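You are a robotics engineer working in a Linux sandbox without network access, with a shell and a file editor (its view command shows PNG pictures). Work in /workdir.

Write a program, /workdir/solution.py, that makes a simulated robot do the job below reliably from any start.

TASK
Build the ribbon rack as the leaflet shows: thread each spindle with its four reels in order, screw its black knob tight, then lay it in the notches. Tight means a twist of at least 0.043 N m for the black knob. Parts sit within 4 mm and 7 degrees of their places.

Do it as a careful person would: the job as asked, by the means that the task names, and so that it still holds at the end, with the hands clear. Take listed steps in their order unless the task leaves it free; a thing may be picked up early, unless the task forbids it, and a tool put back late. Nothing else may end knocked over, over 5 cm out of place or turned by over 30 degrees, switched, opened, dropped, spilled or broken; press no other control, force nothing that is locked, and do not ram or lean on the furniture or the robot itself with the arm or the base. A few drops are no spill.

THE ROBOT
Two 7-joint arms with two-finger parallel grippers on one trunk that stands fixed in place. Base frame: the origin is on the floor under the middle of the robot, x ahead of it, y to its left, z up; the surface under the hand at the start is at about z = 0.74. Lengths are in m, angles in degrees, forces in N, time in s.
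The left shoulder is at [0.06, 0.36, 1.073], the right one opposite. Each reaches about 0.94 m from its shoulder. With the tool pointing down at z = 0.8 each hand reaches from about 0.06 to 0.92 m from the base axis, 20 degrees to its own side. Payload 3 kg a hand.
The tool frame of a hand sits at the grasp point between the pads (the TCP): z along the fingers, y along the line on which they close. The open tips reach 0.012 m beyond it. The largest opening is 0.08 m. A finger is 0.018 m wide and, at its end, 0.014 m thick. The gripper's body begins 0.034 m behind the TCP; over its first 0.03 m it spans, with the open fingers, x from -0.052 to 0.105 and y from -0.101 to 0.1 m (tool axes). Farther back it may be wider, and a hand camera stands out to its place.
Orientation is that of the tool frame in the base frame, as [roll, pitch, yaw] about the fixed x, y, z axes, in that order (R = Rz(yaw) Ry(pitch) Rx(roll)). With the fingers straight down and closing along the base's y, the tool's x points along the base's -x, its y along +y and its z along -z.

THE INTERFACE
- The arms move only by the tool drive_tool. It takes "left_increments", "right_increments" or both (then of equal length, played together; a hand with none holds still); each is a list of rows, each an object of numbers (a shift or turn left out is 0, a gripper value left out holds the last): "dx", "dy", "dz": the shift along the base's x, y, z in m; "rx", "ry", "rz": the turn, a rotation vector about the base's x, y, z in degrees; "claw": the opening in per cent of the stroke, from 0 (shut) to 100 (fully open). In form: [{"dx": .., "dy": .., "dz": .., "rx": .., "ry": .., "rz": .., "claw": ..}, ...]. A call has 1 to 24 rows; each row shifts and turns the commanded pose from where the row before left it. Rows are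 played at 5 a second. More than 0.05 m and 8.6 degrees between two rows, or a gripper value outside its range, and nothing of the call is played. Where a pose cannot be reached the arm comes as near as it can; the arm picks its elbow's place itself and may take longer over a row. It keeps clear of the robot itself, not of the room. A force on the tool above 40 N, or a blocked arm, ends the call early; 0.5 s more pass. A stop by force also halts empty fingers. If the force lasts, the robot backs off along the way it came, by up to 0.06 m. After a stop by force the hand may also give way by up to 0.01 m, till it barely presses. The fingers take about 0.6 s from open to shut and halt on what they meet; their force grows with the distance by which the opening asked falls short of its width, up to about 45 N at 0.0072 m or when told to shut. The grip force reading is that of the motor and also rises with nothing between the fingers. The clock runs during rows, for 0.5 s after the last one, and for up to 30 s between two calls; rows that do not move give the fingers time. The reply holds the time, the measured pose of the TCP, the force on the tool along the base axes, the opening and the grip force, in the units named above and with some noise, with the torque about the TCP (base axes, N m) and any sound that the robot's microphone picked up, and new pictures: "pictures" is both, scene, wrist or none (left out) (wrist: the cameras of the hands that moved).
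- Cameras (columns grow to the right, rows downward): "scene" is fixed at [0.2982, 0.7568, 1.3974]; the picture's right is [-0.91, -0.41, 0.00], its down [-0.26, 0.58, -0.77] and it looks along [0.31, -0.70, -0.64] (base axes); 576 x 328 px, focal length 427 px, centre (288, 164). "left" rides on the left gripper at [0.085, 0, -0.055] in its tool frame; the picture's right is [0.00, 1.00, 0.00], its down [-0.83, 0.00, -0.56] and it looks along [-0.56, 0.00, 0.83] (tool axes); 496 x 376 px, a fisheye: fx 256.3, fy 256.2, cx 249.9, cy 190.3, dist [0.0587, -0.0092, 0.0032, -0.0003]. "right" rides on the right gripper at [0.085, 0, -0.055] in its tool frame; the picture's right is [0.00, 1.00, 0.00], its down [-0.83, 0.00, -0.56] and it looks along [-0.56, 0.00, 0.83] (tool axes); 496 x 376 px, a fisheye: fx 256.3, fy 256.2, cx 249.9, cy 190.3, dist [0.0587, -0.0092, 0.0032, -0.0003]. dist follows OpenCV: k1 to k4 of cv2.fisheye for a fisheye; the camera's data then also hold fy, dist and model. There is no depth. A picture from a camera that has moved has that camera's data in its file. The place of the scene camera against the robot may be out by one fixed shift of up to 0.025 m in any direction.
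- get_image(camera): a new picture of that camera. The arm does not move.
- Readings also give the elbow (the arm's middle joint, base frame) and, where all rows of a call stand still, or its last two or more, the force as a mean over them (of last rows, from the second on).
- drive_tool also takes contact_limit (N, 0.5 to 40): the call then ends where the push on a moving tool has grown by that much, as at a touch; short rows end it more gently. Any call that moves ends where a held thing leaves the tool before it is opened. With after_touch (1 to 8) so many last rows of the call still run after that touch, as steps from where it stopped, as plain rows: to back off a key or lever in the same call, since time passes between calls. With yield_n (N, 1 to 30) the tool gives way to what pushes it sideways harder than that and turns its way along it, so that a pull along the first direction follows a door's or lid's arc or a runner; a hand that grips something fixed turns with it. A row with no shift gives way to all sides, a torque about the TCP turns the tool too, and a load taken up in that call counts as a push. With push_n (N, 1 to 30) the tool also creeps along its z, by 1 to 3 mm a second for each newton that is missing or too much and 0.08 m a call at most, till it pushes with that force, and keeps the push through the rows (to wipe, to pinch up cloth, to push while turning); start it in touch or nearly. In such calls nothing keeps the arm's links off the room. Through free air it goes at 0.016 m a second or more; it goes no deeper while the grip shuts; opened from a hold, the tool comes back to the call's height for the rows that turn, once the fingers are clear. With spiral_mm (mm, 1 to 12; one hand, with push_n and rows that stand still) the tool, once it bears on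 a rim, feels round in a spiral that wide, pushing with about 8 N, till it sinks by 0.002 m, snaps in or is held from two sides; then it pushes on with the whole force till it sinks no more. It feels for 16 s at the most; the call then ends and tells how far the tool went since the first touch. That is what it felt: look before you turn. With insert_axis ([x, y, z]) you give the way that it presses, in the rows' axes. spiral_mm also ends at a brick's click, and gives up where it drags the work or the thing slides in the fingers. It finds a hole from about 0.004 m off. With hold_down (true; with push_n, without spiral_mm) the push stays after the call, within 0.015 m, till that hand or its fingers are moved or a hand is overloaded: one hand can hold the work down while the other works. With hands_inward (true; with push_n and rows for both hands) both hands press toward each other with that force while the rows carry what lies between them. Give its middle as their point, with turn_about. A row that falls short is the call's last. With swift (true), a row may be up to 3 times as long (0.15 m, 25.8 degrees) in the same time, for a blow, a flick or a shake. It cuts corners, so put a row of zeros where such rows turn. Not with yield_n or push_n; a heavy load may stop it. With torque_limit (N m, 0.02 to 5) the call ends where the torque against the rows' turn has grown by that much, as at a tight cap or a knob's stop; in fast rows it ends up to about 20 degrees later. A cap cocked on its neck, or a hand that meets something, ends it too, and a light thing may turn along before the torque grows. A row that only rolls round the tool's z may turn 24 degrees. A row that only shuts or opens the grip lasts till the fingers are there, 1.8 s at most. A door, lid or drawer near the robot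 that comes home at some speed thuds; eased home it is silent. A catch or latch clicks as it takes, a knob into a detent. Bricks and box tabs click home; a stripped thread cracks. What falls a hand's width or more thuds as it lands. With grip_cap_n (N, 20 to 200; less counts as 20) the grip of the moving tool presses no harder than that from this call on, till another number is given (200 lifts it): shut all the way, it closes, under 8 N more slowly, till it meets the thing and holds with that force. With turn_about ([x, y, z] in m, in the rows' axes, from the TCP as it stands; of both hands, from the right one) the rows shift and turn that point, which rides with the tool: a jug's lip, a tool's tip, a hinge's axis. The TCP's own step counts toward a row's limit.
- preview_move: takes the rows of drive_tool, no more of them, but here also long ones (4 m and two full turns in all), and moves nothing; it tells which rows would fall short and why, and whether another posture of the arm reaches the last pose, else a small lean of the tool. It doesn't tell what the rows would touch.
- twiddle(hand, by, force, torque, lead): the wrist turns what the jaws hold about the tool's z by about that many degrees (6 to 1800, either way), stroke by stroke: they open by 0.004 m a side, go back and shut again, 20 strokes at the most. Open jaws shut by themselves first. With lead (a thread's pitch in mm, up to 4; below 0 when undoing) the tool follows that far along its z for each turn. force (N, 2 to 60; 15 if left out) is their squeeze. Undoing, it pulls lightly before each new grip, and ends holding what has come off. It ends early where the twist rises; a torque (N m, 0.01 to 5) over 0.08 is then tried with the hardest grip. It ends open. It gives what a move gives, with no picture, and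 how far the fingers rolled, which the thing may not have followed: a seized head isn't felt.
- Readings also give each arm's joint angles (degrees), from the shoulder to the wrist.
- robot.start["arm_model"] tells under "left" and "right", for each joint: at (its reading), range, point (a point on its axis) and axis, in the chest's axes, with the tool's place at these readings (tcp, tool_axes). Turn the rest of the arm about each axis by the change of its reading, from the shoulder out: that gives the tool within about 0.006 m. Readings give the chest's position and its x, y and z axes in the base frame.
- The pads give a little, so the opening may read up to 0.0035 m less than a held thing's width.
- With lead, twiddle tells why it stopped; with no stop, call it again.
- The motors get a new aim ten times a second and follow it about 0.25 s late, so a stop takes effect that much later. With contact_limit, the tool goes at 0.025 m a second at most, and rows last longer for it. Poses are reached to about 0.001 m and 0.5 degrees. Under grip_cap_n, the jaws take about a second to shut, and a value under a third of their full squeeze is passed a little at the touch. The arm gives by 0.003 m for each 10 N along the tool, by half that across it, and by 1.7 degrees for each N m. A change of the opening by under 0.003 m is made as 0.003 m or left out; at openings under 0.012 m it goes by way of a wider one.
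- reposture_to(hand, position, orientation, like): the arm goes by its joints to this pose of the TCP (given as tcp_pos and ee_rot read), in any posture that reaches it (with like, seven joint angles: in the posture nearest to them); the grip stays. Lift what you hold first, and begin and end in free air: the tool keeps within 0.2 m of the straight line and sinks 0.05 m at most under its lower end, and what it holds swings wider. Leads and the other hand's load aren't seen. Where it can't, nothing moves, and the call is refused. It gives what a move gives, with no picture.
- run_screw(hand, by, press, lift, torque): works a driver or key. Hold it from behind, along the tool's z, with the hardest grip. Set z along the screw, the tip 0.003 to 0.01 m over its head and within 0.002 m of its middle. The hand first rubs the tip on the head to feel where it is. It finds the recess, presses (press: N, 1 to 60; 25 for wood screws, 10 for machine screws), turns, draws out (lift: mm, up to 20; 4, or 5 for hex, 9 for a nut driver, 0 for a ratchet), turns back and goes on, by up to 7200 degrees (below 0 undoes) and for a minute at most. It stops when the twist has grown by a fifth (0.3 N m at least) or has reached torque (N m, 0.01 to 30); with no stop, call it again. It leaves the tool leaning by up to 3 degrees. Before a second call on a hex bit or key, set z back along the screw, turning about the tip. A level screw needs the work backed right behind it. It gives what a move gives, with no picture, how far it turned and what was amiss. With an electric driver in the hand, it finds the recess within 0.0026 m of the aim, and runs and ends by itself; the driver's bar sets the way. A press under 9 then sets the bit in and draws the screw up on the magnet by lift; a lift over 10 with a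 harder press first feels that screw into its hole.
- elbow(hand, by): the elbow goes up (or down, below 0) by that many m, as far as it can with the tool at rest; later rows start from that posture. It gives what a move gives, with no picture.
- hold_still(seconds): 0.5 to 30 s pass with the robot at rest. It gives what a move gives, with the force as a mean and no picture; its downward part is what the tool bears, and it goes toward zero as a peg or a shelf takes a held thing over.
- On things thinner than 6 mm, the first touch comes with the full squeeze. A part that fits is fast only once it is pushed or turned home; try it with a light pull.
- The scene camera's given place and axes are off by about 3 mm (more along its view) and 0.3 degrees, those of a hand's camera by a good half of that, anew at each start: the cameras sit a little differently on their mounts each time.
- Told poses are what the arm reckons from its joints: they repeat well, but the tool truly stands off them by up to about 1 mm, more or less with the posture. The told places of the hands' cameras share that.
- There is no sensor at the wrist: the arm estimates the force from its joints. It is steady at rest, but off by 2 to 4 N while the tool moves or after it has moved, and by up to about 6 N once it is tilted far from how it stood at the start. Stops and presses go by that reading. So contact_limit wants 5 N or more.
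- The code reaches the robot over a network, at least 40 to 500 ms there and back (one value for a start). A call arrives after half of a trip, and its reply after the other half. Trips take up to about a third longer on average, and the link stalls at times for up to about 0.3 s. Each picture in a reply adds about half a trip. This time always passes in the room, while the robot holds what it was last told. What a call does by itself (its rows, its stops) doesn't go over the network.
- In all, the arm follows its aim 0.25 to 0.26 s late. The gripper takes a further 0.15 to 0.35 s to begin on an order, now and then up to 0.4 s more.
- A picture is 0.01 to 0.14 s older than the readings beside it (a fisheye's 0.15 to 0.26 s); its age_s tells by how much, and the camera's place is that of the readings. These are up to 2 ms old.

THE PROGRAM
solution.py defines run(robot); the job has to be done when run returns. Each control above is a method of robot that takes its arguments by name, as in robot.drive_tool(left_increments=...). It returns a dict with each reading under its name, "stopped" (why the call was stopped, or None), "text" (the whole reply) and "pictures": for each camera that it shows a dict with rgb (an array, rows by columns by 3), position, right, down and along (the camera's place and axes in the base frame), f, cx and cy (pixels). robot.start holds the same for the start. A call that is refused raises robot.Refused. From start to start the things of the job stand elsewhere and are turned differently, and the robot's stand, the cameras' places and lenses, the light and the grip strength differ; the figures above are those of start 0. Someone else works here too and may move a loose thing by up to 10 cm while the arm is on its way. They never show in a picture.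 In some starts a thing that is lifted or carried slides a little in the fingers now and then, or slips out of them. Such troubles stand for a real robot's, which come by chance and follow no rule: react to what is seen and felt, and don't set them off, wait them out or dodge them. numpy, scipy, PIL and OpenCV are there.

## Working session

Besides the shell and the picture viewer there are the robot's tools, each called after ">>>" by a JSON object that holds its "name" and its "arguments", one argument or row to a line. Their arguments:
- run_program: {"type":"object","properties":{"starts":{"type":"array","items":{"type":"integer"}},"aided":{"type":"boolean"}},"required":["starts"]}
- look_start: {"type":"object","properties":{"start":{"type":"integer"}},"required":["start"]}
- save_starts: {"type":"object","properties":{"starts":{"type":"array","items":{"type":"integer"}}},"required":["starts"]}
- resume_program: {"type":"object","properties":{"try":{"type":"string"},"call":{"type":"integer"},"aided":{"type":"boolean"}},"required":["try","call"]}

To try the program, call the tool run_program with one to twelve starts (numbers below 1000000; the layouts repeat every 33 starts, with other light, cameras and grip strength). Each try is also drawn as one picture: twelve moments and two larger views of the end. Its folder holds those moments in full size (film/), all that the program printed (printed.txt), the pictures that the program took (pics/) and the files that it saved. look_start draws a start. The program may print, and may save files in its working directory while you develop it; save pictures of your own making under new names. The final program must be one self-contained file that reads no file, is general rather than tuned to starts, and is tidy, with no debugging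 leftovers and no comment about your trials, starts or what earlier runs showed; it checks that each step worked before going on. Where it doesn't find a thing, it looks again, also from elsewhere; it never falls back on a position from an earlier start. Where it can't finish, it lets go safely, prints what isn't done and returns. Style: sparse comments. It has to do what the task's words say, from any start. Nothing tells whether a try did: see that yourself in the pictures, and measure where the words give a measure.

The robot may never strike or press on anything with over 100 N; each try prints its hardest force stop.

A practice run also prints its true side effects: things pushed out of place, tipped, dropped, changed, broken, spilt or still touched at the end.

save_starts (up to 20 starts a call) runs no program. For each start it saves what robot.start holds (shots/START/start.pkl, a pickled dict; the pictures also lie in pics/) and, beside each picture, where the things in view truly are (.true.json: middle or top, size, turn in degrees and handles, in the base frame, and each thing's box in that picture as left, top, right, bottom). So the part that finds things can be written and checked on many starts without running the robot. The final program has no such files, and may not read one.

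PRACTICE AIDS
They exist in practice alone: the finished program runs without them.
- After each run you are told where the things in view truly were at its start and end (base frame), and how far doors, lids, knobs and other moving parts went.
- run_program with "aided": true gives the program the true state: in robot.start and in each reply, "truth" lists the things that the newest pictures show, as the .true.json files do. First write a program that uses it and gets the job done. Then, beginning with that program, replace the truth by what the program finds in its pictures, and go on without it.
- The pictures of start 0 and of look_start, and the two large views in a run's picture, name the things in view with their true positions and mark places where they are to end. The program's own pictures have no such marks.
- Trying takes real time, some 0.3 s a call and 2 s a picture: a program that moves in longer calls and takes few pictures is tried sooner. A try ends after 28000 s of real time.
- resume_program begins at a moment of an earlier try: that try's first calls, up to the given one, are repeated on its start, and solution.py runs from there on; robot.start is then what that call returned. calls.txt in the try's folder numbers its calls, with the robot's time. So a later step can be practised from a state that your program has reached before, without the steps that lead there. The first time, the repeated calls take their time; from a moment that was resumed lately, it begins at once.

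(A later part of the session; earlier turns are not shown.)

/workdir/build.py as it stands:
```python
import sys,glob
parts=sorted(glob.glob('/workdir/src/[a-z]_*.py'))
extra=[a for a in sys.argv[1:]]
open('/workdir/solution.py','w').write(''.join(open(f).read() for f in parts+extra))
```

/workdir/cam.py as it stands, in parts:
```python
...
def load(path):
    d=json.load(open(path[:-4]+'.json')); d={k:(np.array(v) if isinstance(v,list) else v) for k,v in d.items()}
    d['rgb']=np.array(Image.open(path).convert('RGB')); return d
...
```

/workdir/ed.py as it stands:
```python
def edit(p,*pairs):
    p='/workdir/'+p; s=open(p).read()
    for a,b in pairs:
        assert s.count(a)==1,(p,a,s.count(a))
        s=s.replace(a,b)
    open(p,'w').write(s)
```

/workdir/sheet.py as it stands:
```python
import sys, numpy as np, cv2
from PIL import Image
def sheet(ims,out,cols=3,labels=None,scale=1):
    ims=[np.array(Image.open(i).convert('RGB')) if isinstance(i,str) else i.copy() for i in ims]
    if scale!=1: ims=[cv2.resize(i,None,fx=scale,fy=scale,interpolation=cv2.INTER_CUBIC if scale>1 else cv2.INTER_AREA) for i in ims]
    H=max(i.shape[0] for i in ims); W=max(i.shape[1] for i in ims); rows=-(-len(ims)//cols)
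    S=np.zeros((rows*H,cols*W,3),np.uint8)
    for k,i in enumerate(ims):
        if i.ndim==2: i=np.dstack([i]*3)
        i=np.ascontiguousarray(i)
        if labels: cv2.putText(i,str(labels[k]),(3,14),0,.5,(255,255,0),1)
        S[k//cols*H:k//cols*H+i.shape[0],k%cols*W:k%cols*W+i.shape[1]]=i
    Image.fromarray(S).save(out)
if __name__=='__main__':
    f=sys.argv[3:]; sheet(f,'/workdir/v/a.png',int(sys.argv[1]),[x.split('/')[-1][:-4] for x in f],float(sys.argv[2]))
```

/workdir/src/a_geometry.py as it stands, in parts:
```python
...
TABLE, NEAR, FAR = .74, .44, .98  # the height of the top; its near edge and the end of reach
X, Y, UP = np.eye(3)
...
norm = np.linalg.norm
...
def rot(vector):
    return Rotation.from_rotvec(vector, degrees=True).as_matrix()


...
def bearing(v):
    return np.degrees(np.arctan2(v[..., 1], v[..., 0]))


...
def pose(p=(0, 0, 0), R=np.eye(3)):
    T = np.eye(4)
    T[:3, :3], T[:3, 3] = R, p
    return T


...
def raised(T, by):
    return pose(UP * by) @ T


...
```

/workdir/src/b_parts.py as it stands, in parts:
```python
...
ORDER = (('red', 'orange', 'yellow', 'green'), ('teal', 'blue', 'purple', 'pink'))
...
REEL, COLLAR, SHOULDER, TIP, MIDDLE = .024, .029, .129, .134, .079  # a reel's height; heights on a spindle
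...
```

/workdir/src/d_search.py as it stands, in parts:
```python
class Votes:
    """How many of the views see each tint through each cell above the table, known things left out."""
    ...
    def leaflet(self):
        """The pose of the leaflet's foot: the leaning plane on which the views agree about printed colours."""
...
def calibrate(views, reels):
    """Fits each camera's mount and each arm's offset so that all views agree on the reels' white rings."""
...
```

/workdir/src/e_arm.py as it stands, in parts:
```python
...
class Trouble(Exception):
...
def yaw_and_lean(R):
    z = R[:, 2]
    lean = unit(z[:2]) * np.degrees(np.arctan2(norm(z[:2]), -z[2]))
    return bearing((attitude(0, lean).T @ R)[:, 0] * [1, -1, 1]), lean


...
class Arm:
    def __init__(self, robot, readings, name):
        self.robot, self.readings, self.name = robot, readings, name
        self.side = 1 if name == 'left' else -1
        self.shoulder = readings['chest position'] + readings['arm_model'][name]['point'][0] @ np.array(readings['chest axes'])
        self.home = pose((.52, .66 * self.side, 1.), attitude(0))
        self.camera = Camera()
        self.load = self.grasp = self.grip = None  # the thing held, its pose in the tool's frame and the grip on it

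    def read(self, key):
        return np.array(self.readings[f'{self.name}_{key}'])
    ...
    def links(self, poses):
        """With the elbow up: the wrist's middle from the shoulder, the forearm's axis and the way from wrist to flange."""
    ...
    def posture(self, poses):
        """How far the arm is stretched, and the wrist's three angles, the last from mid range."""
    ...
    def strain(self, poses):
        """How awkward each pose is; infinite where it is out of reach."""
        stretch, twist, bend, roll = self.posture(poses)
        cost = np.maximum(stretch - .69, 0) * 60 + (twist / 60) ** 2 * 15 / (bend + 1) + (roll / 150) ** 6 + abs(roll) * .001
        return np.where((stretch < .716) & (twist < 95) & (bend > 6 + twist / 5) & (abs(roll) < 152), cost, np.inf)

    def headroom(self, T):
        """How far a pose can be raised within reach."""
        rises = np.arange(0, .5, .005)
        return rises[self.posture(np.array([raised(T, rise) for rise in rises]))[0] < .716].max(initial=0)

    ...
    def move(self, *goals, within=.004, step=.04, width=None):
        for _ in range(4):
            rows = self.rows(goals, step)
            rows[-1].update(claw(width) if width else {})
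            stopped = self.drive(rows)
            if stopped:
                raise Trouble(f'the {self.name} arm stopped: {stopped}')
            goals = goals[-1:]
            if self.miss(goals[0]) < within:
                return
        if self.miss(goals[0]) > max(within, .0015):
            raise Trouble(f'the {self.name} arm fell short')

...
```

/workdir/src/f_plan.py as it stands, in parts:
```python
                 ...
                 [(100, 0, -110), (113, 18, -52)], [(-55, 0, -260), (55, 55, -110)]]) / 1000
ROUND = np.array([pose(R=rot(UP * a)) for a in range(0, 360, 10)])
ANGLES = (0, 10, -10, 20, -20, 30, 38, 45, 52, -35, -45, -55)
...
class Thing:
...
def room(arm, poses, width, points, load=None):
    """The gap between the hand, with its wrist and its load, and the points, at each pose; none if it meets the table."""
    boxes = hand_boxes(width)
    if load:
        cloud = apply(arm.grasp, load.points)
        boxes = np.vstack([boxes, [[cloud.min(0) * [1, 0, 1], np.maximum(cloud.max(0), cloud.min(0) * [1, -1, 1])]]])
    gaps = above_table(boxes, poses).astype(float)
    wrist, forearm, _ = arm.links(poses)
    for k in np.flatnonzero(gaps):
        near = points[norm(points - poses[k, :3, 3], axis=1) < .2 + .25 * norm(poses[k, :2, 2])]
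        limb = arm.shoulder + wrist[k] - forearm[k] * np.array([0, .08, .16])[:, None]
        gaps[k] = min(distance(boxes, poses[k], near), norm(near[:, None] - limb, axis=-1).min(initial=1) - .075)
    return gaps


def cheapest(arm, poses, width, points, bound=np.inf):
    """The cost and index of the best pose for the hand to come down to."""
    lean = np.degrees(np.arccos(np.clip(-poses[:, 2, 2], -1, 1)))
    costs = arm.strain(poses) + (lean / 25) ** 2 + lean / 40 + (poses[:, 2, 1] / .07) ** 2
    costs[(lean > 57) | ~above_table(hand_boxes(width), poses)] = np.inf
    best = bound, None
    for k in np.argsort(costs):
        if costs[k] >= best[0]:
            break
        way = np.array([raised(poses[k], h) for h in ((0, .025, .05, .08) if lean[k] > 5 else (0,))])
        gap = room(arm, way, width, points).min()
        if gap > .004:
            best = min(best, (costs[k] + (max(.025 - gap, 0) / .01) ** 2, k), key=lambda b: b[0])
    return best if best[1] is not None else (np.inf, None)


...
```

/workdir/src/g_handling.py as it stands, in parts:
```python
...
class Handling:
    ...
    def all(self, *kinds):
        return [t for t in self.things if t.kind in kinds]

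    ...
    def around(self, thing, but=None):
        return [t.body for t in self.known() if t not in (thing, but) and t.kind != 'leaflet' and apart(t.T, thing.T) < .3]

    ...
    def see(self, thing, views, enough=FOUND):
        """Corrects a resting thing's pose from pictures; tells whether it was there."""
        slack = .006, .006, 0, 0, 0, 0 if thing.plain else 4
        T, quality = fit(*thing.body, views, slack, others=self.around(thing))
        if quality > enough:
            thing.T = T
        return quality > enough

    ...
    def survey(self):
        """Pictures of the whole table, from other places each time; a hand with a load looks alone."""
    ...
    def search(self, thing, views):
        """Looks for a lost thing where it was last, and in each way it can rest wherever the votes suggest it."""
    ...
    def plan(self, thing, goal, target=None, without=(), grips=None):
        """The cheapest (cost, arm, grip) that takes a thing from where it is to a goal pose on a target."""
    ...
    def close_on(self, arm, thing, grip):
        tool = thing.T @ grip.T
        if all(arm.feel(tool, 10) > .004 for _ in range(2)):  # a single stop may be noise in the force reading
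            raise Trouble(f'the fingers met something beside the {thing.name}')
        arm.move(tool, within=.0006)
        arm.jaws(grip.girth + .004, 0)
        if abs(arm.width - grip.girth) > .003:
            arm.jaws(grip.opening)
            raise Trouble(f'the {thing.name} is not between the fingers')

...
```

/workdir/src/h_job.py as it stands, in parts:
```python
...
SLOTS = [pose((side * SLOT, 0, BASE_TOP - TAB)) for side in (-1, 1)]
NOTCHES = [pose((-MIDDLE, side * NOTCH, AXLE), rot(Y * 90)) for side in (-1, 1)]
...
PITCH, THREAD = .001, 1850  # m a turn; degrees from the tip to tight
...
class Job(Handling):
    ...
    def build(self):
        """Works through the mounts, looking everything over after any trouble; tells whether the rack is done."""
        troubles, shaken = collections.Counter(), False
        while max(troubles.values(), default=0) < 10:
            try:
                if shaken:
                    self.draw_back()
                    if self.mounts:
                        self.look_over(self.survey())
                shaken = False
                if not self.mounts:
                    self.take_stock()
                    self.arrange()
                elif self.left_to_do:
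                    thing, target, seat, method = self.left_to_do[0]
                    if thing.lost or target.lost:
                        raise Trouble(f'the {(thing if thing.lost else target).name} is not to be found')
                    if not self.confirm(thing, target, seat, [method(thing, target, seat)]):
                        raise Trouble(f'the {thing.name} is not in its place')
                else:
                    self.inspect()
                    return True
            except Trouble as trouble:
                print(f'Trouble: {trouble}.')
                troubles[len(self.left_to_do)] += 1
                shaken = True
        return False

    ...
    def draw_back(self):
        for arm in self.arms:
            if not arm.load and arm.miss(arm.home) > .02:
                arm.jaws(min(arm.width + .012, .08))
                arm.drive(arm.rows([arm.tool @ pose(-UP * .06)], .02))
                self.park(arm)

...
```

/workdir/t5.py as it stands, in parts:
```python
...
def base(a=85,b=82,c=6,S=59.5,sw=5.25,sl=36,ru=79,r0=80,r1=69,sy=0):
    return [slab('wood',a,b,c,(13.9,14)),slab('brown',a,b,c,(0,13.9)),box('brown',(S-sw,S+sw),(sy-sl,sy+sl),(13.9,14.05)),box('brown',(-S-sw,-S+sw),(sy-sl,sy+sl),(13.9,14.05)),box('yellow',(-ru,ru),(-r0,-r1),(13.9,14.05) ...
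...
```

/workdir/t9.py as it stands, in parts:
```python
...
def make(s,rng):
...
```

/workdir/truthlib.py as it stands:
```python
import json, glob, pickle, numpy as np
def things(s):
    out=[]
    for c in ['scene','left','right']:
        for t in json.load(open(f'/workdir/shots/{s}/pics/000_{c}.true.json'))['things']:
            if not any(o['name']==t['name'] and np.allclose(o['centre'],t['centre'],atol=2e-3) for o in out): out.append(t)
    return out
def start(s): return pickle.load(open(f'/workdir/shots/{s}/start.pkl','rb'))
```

View /workdir/v/a.png

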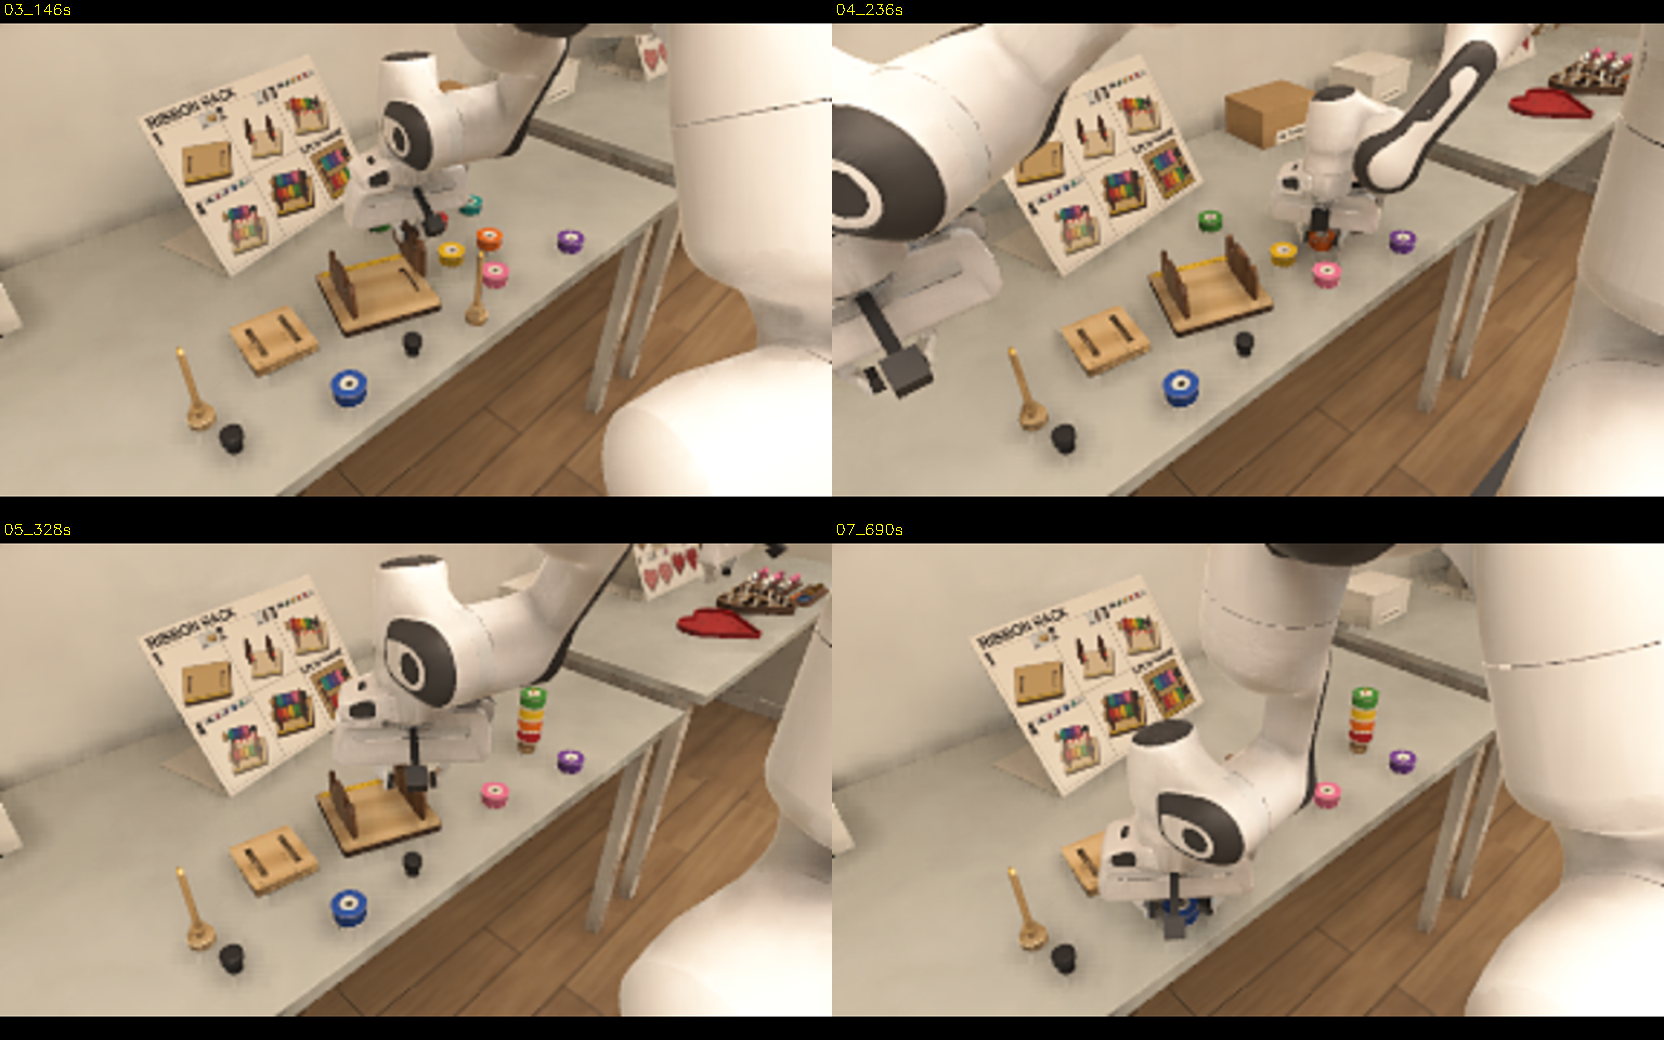

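```bash
cd /workdir; cat t9s.sh; cat t23.py; cat > /tmp/e1.py <<'E'
from ed import edit
edit('src/f_plan.py',
("""ROUND = np.array(""","""LIMB = np.array([(0, 0), (.08, 0), (.16, 0), (0, .075), (.08, .065), (.16, .05)])  # the forearm: back from the wrist, and inward
ROUND = np.array("""),
("""    wrist, forearm, _ = arm.links(poses)
""","""    wrist, forearm, out = arm.links(poses)
    inward = np.cross(poses[:, :3, 2], out) * arm.side
"""),
("""        limb = arm.shoulder + wrist[k] - forearm[k] * np.array([0, .08, .16])[:, None]
""","""        limb = arm.shoulder + wrist[k] + LIMB @ [-forearm[k], inward[k]]
"""),
("with its wrist and its load","with its forearm and its load"),
("""    costs = arm.strain(poses) + (lean / 25) ** 2 + lean / 40 + (poses[:, 2, 1] / .07) ** 2
    costs[(lean > 57) | ~above_table""","""    snags = sum((abs(poses - T) < pose([.06] * 3, .3) + 1e-9).all((1, 2)) for T in arm.snags)
    costs = arm.strain(poses) + (lean / 25) ** 2 + lean / 40 + (poses[:, 2, 1] / .07) ** 2 + 10 * snags
    costs[(lean > 57) | (snags > 1) | ~above_table"""))
edit('src/e_arm.py',
("""the grip on it
""","""the grip on it
        self.snags = []  # the poses on the way to which the arm has met something
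"""),
("""            if stopped:
                raise Trouble(f'the {self.name} arm stopped""","""            if stopped:
                self.snags.append(goals[-1])
                raise Trouble(f'the {self.name} arm stopped"""))
edit('src/g_handling.py',
("""            raise Trouble(f'the fingers met something beside the {thing.name}')""","""            arm.snags.append(tool)
            raise Trouble(f'the arm met something on its way to the {thing.name}')"""))
edit('src/h_job.py',("default=0) < 10","default=0) < 14"))
E
PYTHONPATH=. python3 /tmp/e1.py; diff -r src src_037 | head -60
```

```text
(timeout 570 python3 t9.py $1 0 > /tmp/a0.txt 2>&1 &  timeout 570 python3 t9.py $1 1 > /tmp/a1.txt 2>&1; wait); cat /tmp/a0.txt /tmp/a1.txt | sort -n | python3 -c "
import sys,re
for l in sys.stdin:
    w=l.split(); print(*w[:2],[w[i+1] for i in range(len(w)-1) if w[i]=='pass' and w[i+1][0]=='@'], [x for x in w if '!' in x or 'Trouble' in x], len([x for x in w if x[0]=='>']),end=' | ')"
# offline: plans the recovery on the saved cases (pose found by search, cached)
from t9 import *
import t21,os
def hook(J):
    def shove(arm,t,way):
        c=J.plan_shove(t)[0]
        d=way[-1][:3,3]-way[0][:3,3]; d=d-unit(d)*.01; t.T=pose(d)@t.T; over=(ground(t.cloud,J.around(t))>TABLE).mean()
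        J.log.append(f'shove({c:.0f} {d[:2].round(2)} over {over:.2f})')
        if over<.3:
            mid=t.cloud.mean(0); t.T=pose(mid*FLAT,rot(UP*bearing(t.T[:3,2])))@t.resting(90 if t.kind!='spindle' else 96.3)
    J.shove=shove
for f in sorted(glob.glob('cases/*'+(sys.argv[2] if sys.argv[2:] else '')+'*'))[int(sys.argv[1])%2::2 if int(sys.argv[1])<2 else 1]:
    c,j,t,V=t21.case(f); g='/tmp/found_'+f[6:]
    if t.kind in REELS and 'start50' not in f and '7_105' not in f and '56_45' not in f or t.parts: continue
    if not os.path.exists(g): j.search(t,V); pickle.dump((t.T,t.lost),open(g,'wb'))
    t.T,t.lost=pickle.load(open(g,'rb'))
    if t.lost: continue
    J=make(0,np.random.default_rng(0)); J.things=j.things; base=J.all('base')[0]; hook(J); t0=time.time()
    for x in J.things:
        if len(x.core)>len(SHAPES[x.kind]): x.grips=[]
    for _ in range(4):
      try:
        if t.kind=='cheek':
            g=base.T@min(SLOTS,key=lambda S:(ground(apply(base.T@S,UP[None]*.01),[base.body])[0]>.76)); arm=J.fetch(t,g,base); J.lower(arm,J.reach(arm,g,base),base)
        elif t.kind=='spindle': J.shift(t,True)
        else:
            sp=max(J.all('spindle'),key=lambda x:len(x.core)); J.fetch(t,raised(sp.T,TIP),sp,[g for g in t.grips if g.T[2,2]<-.99] if t.kind=='knob' else None)
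        break
      except Trouble as e: J.log.append('T' if 'pushed' in str(e) else '!!'+str(e))
      except KeyError: break
    print(f[6:-4],t.kind,'%.0fs'%(time.time()-t0),' '.join(J.log),flush=True)
diff -r src/e_arm.py src_037/e_arm.py
39d38
<         self.snags = []  # the poses on the way to which the arm has met something
135d133
<                 self.snags.append(goals[-1])
diff -r src/f_plan.py src_037/f_plan.py
9d8
< LIMB = np.array([(0, 0), (.08, 0), (.16, 0), (0, .075), (.08, .065), (.16, .05)])  # the forearm: back from the wrist, and inward
142c141
<     """The gap between the hand, with its forearm and its load, and the points, at each pose; none if it meets the table."""
---
>     """The gap between the hand, with its wrist and its load, and the points, at each pose; none if it meets the table."""
148,149c147
<     wrist, forearm, out = arm.links(poses)
<     inward = np.cross(poses[:, :3, 2], out) * arm.side
---
>     wrist, forearm, _ = arm.links(poses)
152c150
<         limb = arm.shoulder + wrist[k] + LIMB @ [-forearm[k], inward[k]]
---
>         limb = arm.shoulder + wrist[k] - forearm[k] * np.array([0, .08, .16])[:, None]
160,162c158,159
<     snags = sum((abs(poses - T) < pose([.06] * 3, .3) + 1e-9).all((1, 2)) for T in arm.snags)
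<     costs = arm.strain(poses) + (lean / 25) ** 2 + lean / 40 + (poses[:, 2, 1] / .07) ** 2 + 10 * snags
<     costs[(lean > 57) | (snags > 1) | ~above_table(hand_boxes(width), poses)] = np.inf
---
>     costs = arm.strain(poses) + (lean / 25) ** 2 + lean / 40 + (poses[:, 2, 1] / .07) ** 2
>     costs[(lean > 57) | ~above_table(hand_boxes(width), poses)] = np.inf
diff -r src/g_handling.py src_037/g_handling.py
188,189c188
<             arm.snags.append(tool)
<             raise Trouble(f'the arm met something on its way to the {thing.name}')
---
>             raise Trouble(f'the fingers met something beside the {thing.name}')
diff -r src/h_job.py src_037/h_job.py
24c24
<         while max(troubles.values(), default=0) < 14:
---
>         while max(troubles.values(), default=0) < 10:
```

```bash
cd /workdir; cat > /tmp/e1.py <<'E'
from ed import edit
edit('src/f_plan.py',
("""    snags = sum((abs(poses - T) < pose([.06] * 3, .3) + 1e-9).all((1, 2)) for T in arm.snags)
""","""    snags = arm.snags_near(poses)
"""))
edit('src/e_arm.py',
("""    def headroom(self, T):""","""    def snags_near(self, poses):
        return sum((norm((poses - T)[:, :3, 3], axis=1) < .07) & (abs(poses - T).max((1, 2)) < .3) for T in self.snags)

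    def headroom(self, T):"""))
E
PYTHONPATH=. python3 /tmp/e1.py; cat t9.py | head -70; bash t9s.sh 2
```

```text
from dev import *
from truthlib import things, start
class R: pass
class Sim(Job):
    def take_stock(self): pass
    def tag(self,arm,thing,T,grip,but):
        y,l=yaw_and_lean(T[:3,:3]); gap=room(arm,T[None],grip.opening,self.obstacles(thing,but))[0]
        return arm.name[0].upper()+(f'/{norm(l):.0f}°' if norm(l)>1 else '')+(f'({gap*1e3:.0f})' if gap<.01 else '')+(f'[{grip.cost:.1f}]' if grip.cost>.01 else '')
    def pick(self,arm,thing,grip):
        self.log.append(thing.kind[:4]+self.tag(arm,thing,thing.T@grip.T,grip,None)); arm.load,arm.grasp,arm.grip=thing,inv(grip.T),grip
    def hand_over(self,giver,tool,grip):
        t=self.other(giver); t.load,t.grasp,t.grip=giver.load,inv(grip.T),grip; giver.load=None; self.log.append('pass')
    def lower(self,arm,goal,target,*a):
        arm.load.T=goal; g=self.tag(arm,arm.load,goal@inv(arm.grasp),arm.grip,target)
        if not target: self.log.append('>%.2f,%.2f'%tuple(goal[:2,3]))
        if len(g)>1 : self.log.append('@'+g)
        if not np.isfinite(arm.strain(goal@inv(arm.grasp))): self.log.append('!!STRAIN')
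    def hover(self,*a): pass
    def descend(self,*a): return True
    def stays(self,*a): return False
    def let_go(self,arm,*a): arm.load=None
    def release(self,*a): pass
    def expect(self,*a): pass
    def see(self,*a): return True
    def stroke(self,*a): pass
    def tighten(self,sp): pass
    def inspect(self): pass
    def draw_back(self): raise KeyError('recover')
    def seated(self,*a): return True
Arm.look=lambda s:None
def make(s,rng):
    r=R(); r.start=start(s); J=Sim(r); J.log=[]
    TT=[t for t in things(s) if kind(t) in SHAPES and kind(t) not in('leaflet','block')]
    J.things=[Thing(kind(t),tpose(t)) for t in TT]
    if len(J.things)!=15: print(s,'only',len(J.things)); return None
    ck=J.all('cheek'); J.things.append(Thing('block',pose((ck[0].T[:3,3]+ck[1].T[:3,3])*FLAT/2+UP*TABLE,ck[0].T[:3,:3])))
    for _ in range(999):
        lf=Thing('leaflet',pose((.895+rng.uniform(-.015,.03),rng.uniform(-.07,.17),TABLE),rot(UP*rng.uniform(-13,13))))
        if cKDTree(lf.cloud*FLAT).query(J.obstacles()*FLAT)[0].min()>.012: break
    J.things.append(lf); return J
if __name__=='__main__':
    rng=np.random.default_rng(int(sys.argv[1]))
    for s in range(int(sys.argv[2]),33,2):
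        J=make(s,rng); t0=time.time()
        if not J: continue
        try: J.build()
        except KeyError as e: J.log.append('!!'+str(e))
        print(s,'%.0fs'%(time.time()-t0),' '.join(J.log),flush=True)
0 6s ['@L[0.5]', '@L[0.5]'] [] 2 | Trouble: no [] ['Trouble:'] 0 | 1 5s ['@R[0.5]', '@R[0.5]'] [] 2 | 2 4s ['@R[0.5]', '@R[0.5]'] [] 1 | 3 6s ['@L[0.5]', '@L[0.5]'] [] 3 | 4 8s ['@L[0.5]', '@L[0.5]'] [] 2 | 5 6s ['@R[0.5]', '@R[0.5]'] [] 2 | 6 4s ['@L[0.5]', '@L[0.5]'] [] 1 | 7 6s ['@L[0.5]', '@L[0.5]'] [] 2 | 8 4s ['@L[0.5]', '@L[0.5]'] [] 2 | 9 8s ['@L[0.5]', '@L[0.5]'] [] 1 | 10 11s ['@L[0.5]', '@L[0.5]'] [] 2 | 11 6s ['@L[0.5]', '@L[0.5]'] [] 2 | 12 9s ['@L[0.5]', '@L[0.5]'] [] 2 | 13 8s ['@R[0.5]', '@R[0.5]'] [] 2 | 14 7s ['@L[0.5]', '@L[0.5]'] [] 2 | 15 7s ['@L/15°[1.2]', '@L[0.5]'] [] 2 | 16 6s ['@L[0.5]', '@L[0.5]'] [] 2 | 17 9s ['@L[0.5]', '@L[0.5]'] [] 1 | 18 5s ['@L[0.5]', '@L[0.5]'] [] 2 | 19 7s ['@L[0.5]', '@L[0.5]'] [] 1 | 20 6s ['@L[0.5]', '@L[0.5]'] [] 2 | 21 5s ['@L[0.5]', '@L[0.5]'] [] 2 | 22 17s ['@L[0.5]', '@L[0.5]'] [] 3 | 23 11s ['@R/20°[0.5]', '@R[0.5]'] [] 3 | 24 5s ['@R[0.5]', '@R[0.5]'] [] 2 | 25 8s ['@L[0.5]', '@L[0.5]'] [] 2 | 26 8s ['@L[0.5]', '@R[0.5]'] [] 2 | 27 8s ['@L[0.5]', '@L[0.5]'] [] 2 | 28 6s ['@R[0.5]', '@R[0.5]'] [] 2 | 29 5s ['@R[0.5]', '@R[0.5]'] [] 2 | 30 10s ['@L[0.5]', '@L[0.5]'] [] 2 | 31 45s [] ["!!'recover'"] 1 | 32 4s ['@L[0.5]', '@L[0.5]'] [] 2 | 
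```

```bash
cd /workdir; grep -B1 "^31 " /tmp/a1.txt; grep "^23 \|^15 " /tmp/a1.txt; cat > t31.py <<'E'
from t9 import *
rng=np.random.default_rng(2)
for s in range(1,33,2):
    J=make(s,rng)
    if s==31: break
for t in J.things: print(t.kind,t.T[:3,3],'%.0f'%bearing(t.T[:3,0]))
import dev
for name,L in (('new',LIMB.copy()),('old',LIMB*[1,0])):
    dev.LIMB[:]=L; base=J.all('base')[0]
    for c in J.all('cheek'):
        for S in SLOTS:
            cost,arm,g=J.plan(c,base.T@S,base); print(name,round(cost,1),arm and arm.name,g and yaw_and_lean((c.T@g.T)[:3,:3]),g and yaw_and_lean((base.T@S@g.T)[:3,:3]))
E
python3 t31.py
```

```text
Trouble: no grip reaches the green reel.
31 45s cheeL(9) cheeL spinL >0.57,0.17 redR/20°(9)[1.8] @R/20°[1.8] oranR yellR !!'recover'
15 7s cheeL(10) cheeL spinL/10° >0.61,-0.18 @L/10° redL/10° @L/10° oranR yellR greeR knobL spinR pass @L/15°[1.2] spinL >0.58,-0.18 tealR blueL purpL pinkR/10° @R/10° knobL spinR pass @L[0.5]
23 11s cheeL(10)[0.3] @L[0.3] cheeL[0.3] >0.64,-0.09 @L[0.3] cheeR[1.0] @R[1.0] spinR >0.64,0.12 redR/10° @R/10° oranR yellL greeR knobL spinL pass @R/20°[0.5] spinL >0.63,0.13 tealR blueR/10° @R/10° purpR pinkR knobL spinL pass @R[0.5]
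base [0.73 0.04 0.74] -90
cheek [0.75  0.264 0.747] -69
cheek [0.77  0.214 0.747] -69
spindle [0.616 0.273 0.74 ] -116
red [ 0.866 -0.087  0.74 ] -33
orange [ 0.777 -0.115  0.74 ] 76
yellow [ 0.673 -0.127  0.74 ] 76
green [0.878 0.074 0.74 ] 43
spindle [0.632 0.185 0.74 ] 10
teal [ 0.578 -0.125  0.74 ] -104
blue [ 0.639 -0.248  0.74 ] -123
purple [ 0.821 -0.21   0.74 ] -39
pink [0.596 0.004 0.74 ] 76
knob [0.564 0.341 0.74 ] 72
knob [0.549 0.269 0.74 ] 160
block [0.76  0.239 0.74 ] -69
leaflet [0.9145 0.0277 0.74  ] -8
new 2.8 left (np.float64(20.999999999999993), array([0., 0.])) (np.float64(-0.0), array([0., 0.]))
new 2.6 left (np.float64(20.999999999999993), array([0., 0.])) (np.float64(-0.0), array([0., 0.]))
new 2.6 left (np.float64(20.999999999999993), array([0., 0.])) (np.float64(-0.0), array([0., 0.]))
new 2.6 left (np.float64(20.999999999999993), array([0., 0.])) (np.float64(-0.0), array([0., 0.]))
old 2.8 left (np.float64(20.999999999999993), array([0., 0.])) (np.float64(-0.0), array([0., 0.]))
old 2.6 left (np.float64(20.999999999999993), array([0., 0.])) (np.float64(-0.0), array([0., 0.]))
old 2.6 left (np.float64(20.999999999999993), array([0., 0.])) (np.float64(-0.0), array([0., 0.]))
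old 2.6 left (np.float64(20.999999999999993), array([0., 0.])) (np.float64(-0.0), array([0., 0.]))
```

```bash
cd /workdir; cat > t31.py <<'E'
from t9 import *
import dev
rng=np.random.default_rng(2)
for s in range(1,33,2):
    J=make(s,rng)
    if s==31: break
J0=copy.deepcopy(J); L0=LIMB.copy()
dev.LIMB[:]=L0*[1,0]
J.build(); print('old',' '.join(J.log))
J=J0; dev.LIMB[:]=L0
try: J.build()
except KeyError: pass
g=J.all('green')[0]
for t in J.things: print(t.kind,t.T[:3,3],end=' ')
for name,L in (('new',L0),('old',L0*[1,0])):
    dev.LIMB[:]=L; cost,arm,gr=J.plan(g,None); print('\n',name,round(cost,1),arm and arm.name,gr and yaw_and_lean((g.T@gr.T)[:3,:3]))
    if gr:
        T=g.T@gr.T; w,f,o=arm.links(T); limb=arm.shoulder+w+L0@[-f,np.cross(T[:3,2],o)*arm.side]
        print(limb, arm.posture(T))
        for t in J.things:
            d=cKDTree(t.cloud).query(limb)[0]
            if d.min()<.1: print(t.kind,d)
E
python3 t31.py
```

```text
old cheeL(9) cheeL spinL >0.57,0.17 redR/20°(9)[1.8] @R/20°[1.8] oranR yellR greeL/30°(4)[0.8] @L/30°[0.8] knobL spinR pass @L[0.5] spinL >0.58,0.18 tealR blueR purpR pinkL knobL spinR pass @L[0.5]
Trouble: no grip reaches the green reel.
base [0.73 0.04 0.74] spindle [0.616 0.273 0.74 ] green [0.878 0.074 0.74 ] spindle [0.57 0.17 0.74] teal [ 0.578 -0.125  0.74 ] blue [ 0.639 -0.248  0.74 ] purple [ 0.821 -0.21   0.74 ] pink [0.596 0.004 0.74 ] knob [0.564 0.341 0.74 ] knob [0.549 0.269 0.74 ] block [0.76  0.239 0.74 ] leaflet [0.9145 0.0277 0.74  ] 
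 new inf None None

 old 9.0 left (np.float64(-177.0), array([29.9589,  1.5701]))
[[0.7103 0.1202 0.9044]
 [0.647  0.1436 0.9474]
 [0.5838 0.1669 0.9904]
 [0.6729 0.0596 0.8809]
 [0.6146 0.091  0.9271]
 [0.5588 0.1265 0.9748]] (np.float64(0.7134872909967116), np.float64(22.206894496241993), np.float64(31.449230687921382), np.float64(-96.35808075621))
base [0.09   0.1408 0.2081 0.0739 0.128  0.1999]
```

```bash
cd /workdir; sed -i 's/min(initial=1) - .075)/min(initial=1) - .062)/' src/f_plan.py; grep -n "\.062" src/f_plan.py; bash t9s.sh 2 | tr '|' '\n' | grep -c "^ *[0-9]"; grep -h '!!\|Trouble' /tmp/a0.txt /tmp/a1.txt; cat > t31.py <<'E'
from t9 import *
J=make(7,np.random.default_rng(0)); arm=J.arms[1]
s=pickle.load(open('runs/039_start73/state.pkl','rb')); arm.readings.update(s)
sp=Thing('spindle',pose((.612,-.151,TABLE)))
print(room(arm,np.array([raised(arm.told,h) for h in (0,.01,.02,.04)]),.048,sp.cloud))
E
python3 t31.py
```

```text
153:        gaps[k] = min(distance(boxes, poses[k], near), norm(near[:, None] - limb, axis=-1).min(initial=1) - .062)
33
[-0.0041  0.0052  0.0145  0.0329]
```

```bash
cd /workdir; (timeout 560 python3 t23.py 0 > /tmp/b0.txt 2>&1 & timeout 560 python3 t23.py 1 > /tmp/b1.txt 2>&1; wait); cat /tmp/b0.txt /tmp/b1.txt | sort | cut -c1-170
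```

```text
021_start10_133 knob 0s knobL
021_start4_118 knob 0s knobL
024_start7_105 blue 1s blueR/21°[1.8] >0.76,-0.12 @R[1.8] blueR
025_start25_111 knob 0s knobL/52°(7)[2.0] >0.69,0.59 @L/38°[2.0] knobL
025_start25_29 cheek 0s cheeL[1.0] @L[1.0]
025_start25_53 spindle 1s spinL pass >0.60,-0.10
025_start26_29 cheek 0s cheeL[1.0] @L[1.0]
025_start26_93 knob 0s knobL/52°[2.0] >0.59,0.54 @L/38°[2.0] knobL
025_start27_37 spindle 2s spinR pass >0.61,0.00
025_start27_79 knob 0s knobR/52°[2.0] >0.65,-0.43 @R/38°[2.0] knobR
025_start29_111 knob 0s knobR/52°[2.0] >0.62,-0.30 @R/38°[2.0] knobR
025_start29_29 cheek 0s cheeL
025_start29_53 spindle 1s spinL pass >0.56,0.23
025_start30_126 knob 0s knobL/52°[2.0] >0.68,0.51 @L/38°[2.0] knobL
025_start30_29 cheek 0s cheeL
025_start30_53 spindle 1s spinL pass >0.67,-0.10
025_start32_29 cheek 0s cheeL
025_start32_49 cheek 0s cheeR
031_start33_34 cheek 31s shove(3 [ 0.03 -0.03] over 0.00) T shove(7 [ 0.01 -0.04] over 0.00) T spinR/10° >0.78,-0.22 @R/10° cheeL(10)[1.0] pass >0.66,-0.03 @R/10°[1.0] ch
031_start34_29 cheek 0s cheeL(8)
032_start46_29 cheek 12s cheeR(1)[1.0] pass @L[1.0]
032_start47_83 spindle 2s spinR pass >0.62,0.01
032_start48_37 spindle 3s spinR/14°[0.8] pass >0.61,-0.18 @L/10°
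032_start48_79 knob 4s knobL[1.0] >0.62,0.48 @L[1.0] knobL/52°(8)[2.0] >0.62,0.48 @L/38°[2.0] knobL
032_start48_95 knob 3s knobL[0.4] >0.63,0.48 @L[0.4] knobL/52°(7)[2.0] >0.63,0.48 @L/38°[2.0] knobL
032_start49_29 cheek 1s cheeL/34°(2)[5.5] pass @R/10°[1.0]
032_start49_43 cheek 2s cheeL/18°[3.8] pass @R/10°[1.0]
032_start50_46 orange 0s oranR/38°[1.8] >0.76,-0.50 @R/52°[1.8] oranR
032_start51_104 cheek 6s cheeL[1.0] pass @R[1.0]
032_start51_29 cheek 14s shove(5 [-0.11  0.06] over 0.00) T cheeL(7)[1.0] pass @R[1.0]
032_start51_43 cheek 18s spinL >0.62,0.47 shove(1 [0.1  0.03] over 0.00) T cheeL[1.0] pass @R[1.0]
032_start51_57 cheek 18s spinL >0.62,0.47 shove(1 [0.03 0.03] over 0.00) T cheeL[1.0] pass @R[1.0]
032_start51_71 cheek 25s spinL >0.75,0.38 shove(2 [0.1  0.03] over 0.00) T shove(1 [0.03 0.02] over 0.00) T cheeL[1.0] pass @R[1.0]
032_start51_85 cheek 13s spinL >0.79,0.22 cheeL/10°[1.0] pass >0.62,-0.04 @R[1.0] cheeL
032_start52_29 cheek 11s cheeL >0.76,0.49 cheeL/1°(0)[2.0] pass >0.60,-0.16 @R/30°[1.0] cheeL
032_start53_29 cheek 0s cheeL[1.0] @L[1.0]
032_start54_60 knob 0s knobL
032_start54_99 spindle 2s spinR pass >0.62,-0.08
032_start55_107 cheek 2s cheeL[1.0] pass @R[1.0]
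032_start55_29 cheek 8s cheeR/1°(1)[1.0] pass @L[1.0]
032_start55_43 cheek 8s cheeR/1°(1)[1.0] pass @L[1.0]
032_start55_57 cheek 8s cheeR/2°(0)[1.0] pass @L[1.0]
032_start55_71 cheek 4s cheeL/3°(4)[1.0] pass @R[1.0]
032_start55_93 cheek 14s shove(3 [0.1  0.03] over 0.00) T cheeL(8)[1.0] pass @R[1.0]
033_start33_33 cheek 3s cheeL/2°(2)[1.0] pass @R/20°[1.0]
033_start46_29 cheek 10s shove(7 [0.13 0.  ] over 0.00) T cheeL[2.0] pass @R/30°[1.0]
033_start46_43 cheek 3s cheeL[2.0] pass @R/30°[1.0]
033_start49_114 knob 3s knobL[0.4] >0.79,0.54 @L[0.4] knobL/52°[2.0] >0.79,0.53 @L/38°[2.0] knobL
033_start49_170 spindle 3s spinL pass >0.62,-0.08
033_start49_29 cheek 0s cheeL[0.3] @L[0.3]
033_start49_78 knob 15s spinL >0.62,0.41 knobL/52°[0.6] >0.75,0.54 @L/38°[0.6] knobL/52°[2.0] >0.75,0.54 @L/38°[2.0] knobL
033_start57_112 cheek 6s cheeL(7)[1.0] pass @R[1.0]
033_start57_29 cheek 3s cheeL[1.0] >0.80,0.29 @L[1.0] cheeL/35°(8)
033_start57_76 spindle 0s 
033_start59_60 cheek 0s cheeL/5°[1.0] @L[1.0]
```

```bash
cd /workdir; cat > ex21.py <<'E'


def _stock(self):
    self.draw_back()
    P = lambda x, y, z=TABLE, yaw=0: pose((x, y, z), rot(UP * yaw))
    base = Thing('base', P(.66, .198, yaw=70))
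    self.things = [base, Thing('block', P(.682, .39, yaw=-99)), Thing('leaflet', P(.9, .1))]
    self.things += [Thing('cheek', base.T @ S) for S in SLOTS]
    self.things += [Thing('spindle', P(.612, -.151)), Thing('spindle', P(.619, .541))]
    self.things += [Thing(t, P(.612, -.151, TABLE + COLLAR + i * REEL)) for i, t in enumerate(ORDER[0])]
    self.things += [Thing(t, P(*p)) for t, p in zip(ORDER[1], ((.737, -.124), (.72, .479), (.514, -.158), (.547, .025)))]
    self.things += [Thing('knob', P(.751, -.313)), Thing('knob', P(.552, .531))]
    views = self.survey()
    calibrate(views, [(*t.body, self.around(t)) for t in self.all(*ORDER[1])])
    self.all('leaflet')[0].T = Votes(views).leaflet()
    for t in self.all('base', 'spindle', *ORDER[1]):
        self.see(t, views)
    cheeks, knobs = self.all('cheek'), self.all('knob')
    self.mounts = [(c, base, S, self.put_cheek) for c, S in zip(cheeks, SLOTS)]
    for place, spindle, tints, knob, notches in zip(('front', 'back'), self.all('spindle'), ORDER, knobs, NOTCHES):
        spindle.name, knob.name = f'{place} spindle', f'{place} knob'
        for i, reel in enumerate(self.all(tint)[0] for tint in tints):
            self.mounts.append((reel, spindle, pose(UP * (COLLAR + i * REEL)), self.put_reel))
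        self.mounts += [(knob, spindle, pose(UP * (TIP - PITCH)), self.put_knob), (spindle, base, notches, self.put_spindle)]
    for thing, target, seat, _ in self.mounts[:6]:
        target.parts[thing] = seat
        self.things.remove(thing)
    knobs[0].lost = True
    self.search(knobs[0], views)


Job.take_stock = _stock
Job.arrange = lambda self: None
E
python3 build.py hooks.py ex21.py; cp -r src src_040; cat tr.sh
```

```text
# compact trouble listing: tr.sh RUN starts...
r=$1; shift
for s in "$@"; do echo == $s $(python3 rep.py $r $s | tail -1 | sed -E 's/ +/ /g'); grep -E "Trouble|search|shove|stopped in|Not done" runs/${r}_start$s/printed.txt | sed -E 's/ +/ /g; s/lost False//; s/the commanded pose.*//; s/^\[[0-9]+\] (#[0-9]+) t[0-9]+/\1/; s/ err.*//; s/Trouble: //; s/drive_tool travel.move.drive//; s/: the held thing left the tool//' | cut -c1-90 | awk '{k=$0; sub(/^#[0-9]+/,"",k)} !(k in s){s[k]; print}' | tr '\n' '|'; echo; done
```

>>> {"name": "resume_program", "arguments": {
  "try": "runs/037_start73",
  "call": 824,
  "aided": true
}}

```text
start 73: the program ran to its end; ended at 3612 s after 1260 calls; force stops 0; side effects: none; picture: runs/040_start73/film.png
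truly, at the start (base frame, m): rack base middle [0.661, 0.198, 0.747], turned 70.0 degrees; notched cheek middle [0.686, 0.416, 0.783], turned -99.0 degrees; notched cheek middle [0.677, 0.362, 0.783], turned -99.0 degrees; wooden spindle middle [0.502, 0.125, 0.807], turned -26.0 degrees; red ribbon reel middle [0.742, -0.026, 0.752], turned 171.0 degrees; orange ribbon reel middle [0.626, -0.054, 0.752], turned -137.0 degrees; yellow ribbon reel middle [0.642, 0.035, 0.752], turned 130.0 degrees; green ribbon reel middle [0.822, 0.055, 0.752], turned 158.0 degrees; wooden spindle middle [0.619, 0.541, 0.807], turned -62.0 degrees; teal ribbon reel middle [0.737, -0.124, 0.752], turned 15.0 degrees; blue ribbon reel middle [0.519, 0.371, 0.752], turned -105.0 degrees; purple ribbon reel middle [0.514, -0.158, 0.752], turned -36.0 degrees; pink ribbon reel middle [0.547, 0.025, 0.752], turned 174.0 degrees; black knob middle [0.519, 0.251, 0.755], turned -30.0 degrees; black knob middle [0.552, 0.531, 0.755], turned 94.0 degrees; cheek block middle [0.681, 0.389, 0.748], turned -99.0 degrees
truly, at the end (base frame, m): rack base middle [0.66, 0.198, 0.747], turned 70.0 degrees; notched cheek middle [0.64, 0.143, 0.781], turned -110.0 degrees; notched cheek middle [0.681, 0.254, 0.781], turned -110.0 degrees; wooden spindle middle [0.688, 0.175, 0.796], turned -20.0 degrees; red ribbon reel middle [0.679, 0.151, 0.795], turned -20.0 degrees; orange ribbon reel middle [0.688, 0.174, 0.795], turned -21.0 degrees; yellow ribbon reel middle [0.697, 0.199, 0.795], turned 160.0 degrees; green ribbon reel middle [0.705, 0.221, 0.795], turned 160.0 degrees; wooden spindle middle [0.624, 0.198, 0.796], turned -20.0 degrees; teal ribbon reel middle [0.615, 0.175, 0.795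], turned 160.0 degrees; blue ribbon reel middle [0.625, 0.2, 0.795], turned -20.0 degrees; purple ribbon reel middle [0.633, 0.222, 0.795], turned 160.0 degrees; pink ribbon reel middle [0.641, 0.245, 0.795], turned -20.0 degrees; black knob middle [0.715, 0.247, 0.796], turned -20.0 degrees; black knob middle [0.651, 0.271, 0.796], turned -20.0 degrees; cheek block middle [0.682, 0.39, 0.748], turned -99.0 degrees
```

```bash
cd /workdir; bash tr.sh 040 73; grep -E "pick knob|lower knob|Trouble|leant" runs/040_start73/printed.txt | cut -c1-170
```

```text
== 73 end cheekx2 [ 0.8 -0.6 0. ] spindlex2 [-0.3 -0.2 0.5] reelx8 [ 1.9 -0.5 -0.5] knobx2 [-0.6 -0.9 0.5]
#13 shove knob [ 0.7227 -0.3385 0.755 ] -> [ 0.7581 -0.3032 0.755 ]|the front knob had to be pushed.|#27 search knob  [ 0.7818 -0.2999 0.7548] tilt 90|#27 shove knob [ 0.8106 -0.2851 0.755 ] -> [ 0.7606 -0.2851 0.755 ]|#41 search knob  [ 0.7432 -0.3169 0.7548] tilt 90|#41 shove knob [ 0.7714 -0.303 0.755 ] -> [ 0.7214 -0.303 0.755 ]|#55 search knob  [ 0.7098 -0.317 0.7548] tilt 90|#55 shove knob [ 0.736 -0.3065 0.755 ] -> [ 0.686 -0.3065 0.755 ]|#69 search knob  [ 0.6733 -0.3227 0.7548] tilt 90|#69 shove knob [ 0.6996 -0.312 0.755 ] -> [ 0.6496 -0.312 0.755 ]|#83 search knob  [ 0.6333 -0.3504 0.7548] tilt 90|#83 shove knob [ 0.6611 -0.3372 0.755 ] -> [ 0.6111 -0.3372 0.755 ]|#97 search knob lost True [ 0.6333 -0.3504 0.7548] tilt 90|the front knob is not to be found.|#111 search knob  [ 0.6025 -0.3669 0.7548] tilt 90|#111 shove knob [ 0.6308 -0.353 0.755 ] -> [ 0.5808 -0.353 0.755 ]|#125 search knob  [ 0.5745 -0.4784 0.7548] tilt 90| [829]  ['stopped in row 5 (right hand); |the teal reel slipped out.|#174 search teal  [ 0.7376 -0.1202 0.74 ] tilt 0| [948]  ['stopped in row 4 (left hand); |the purple reel slipped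 out.|#200 search purple  [ 0.5155 -0.1585 0.74 ] tilt 0|
Trouble: the front knob had to be pushed.
Trouble: the front knob had to be pushed.
Trouble: the front knob had to be pushed.
Trouble: the front knob had to be pushed.
Trouble: the front knob had to be pushed.
Trouble: the front knob had to be pushed.
Trouble: the front knob is not to be found.
Trouble: the front knob had to be pushed.
    #126 g/pick knob q 0.76 moved [-0.1 -0.4  0. ] err [ 0.7  0.1 -0.2]
[601] #127 t2494 pick knob right lean 0 cost 0.4 w 0.0286
[609] #128 t2505 lower knob at [ 0.6184 -0.4958  0.7536] dz -1.2 F [-2.7 -0.6 -1.2] err [ 0.2  1.6 -1.4]
    #130 g/pick knob q 0.72 moved [ 0.1 -0.2  0. ] err [ 1.   0.2 -0.2]
[624] #131 t2522 pick knob right lean 52 cost 2.0 w 0.0287
[632] #132 t2534 lower knob at [ 0.6252 -0.4985  0.7453] dz 0.3 F [ 0.3  0.4 -2.4] err [-0.9  1.4 -0.2]
    #134 g/pick knob q 0.79 moved [0.4 0.9 0. ] err [0.4 0.1 0.5]
[645] #135 t2550 pick knob right lean 0 cost 0.0 w 0.03
Trouble: the teal reel slipped out.
Trouble: the purple reel slipped out.
    #211 g/pick knob q 0.93 moved [ 0.5 -0.2  0. ] err [0.3 0.2 0.5]
[1072] #212 t3263 pick knob left lean 0 cost 0.0 w 0.03
```

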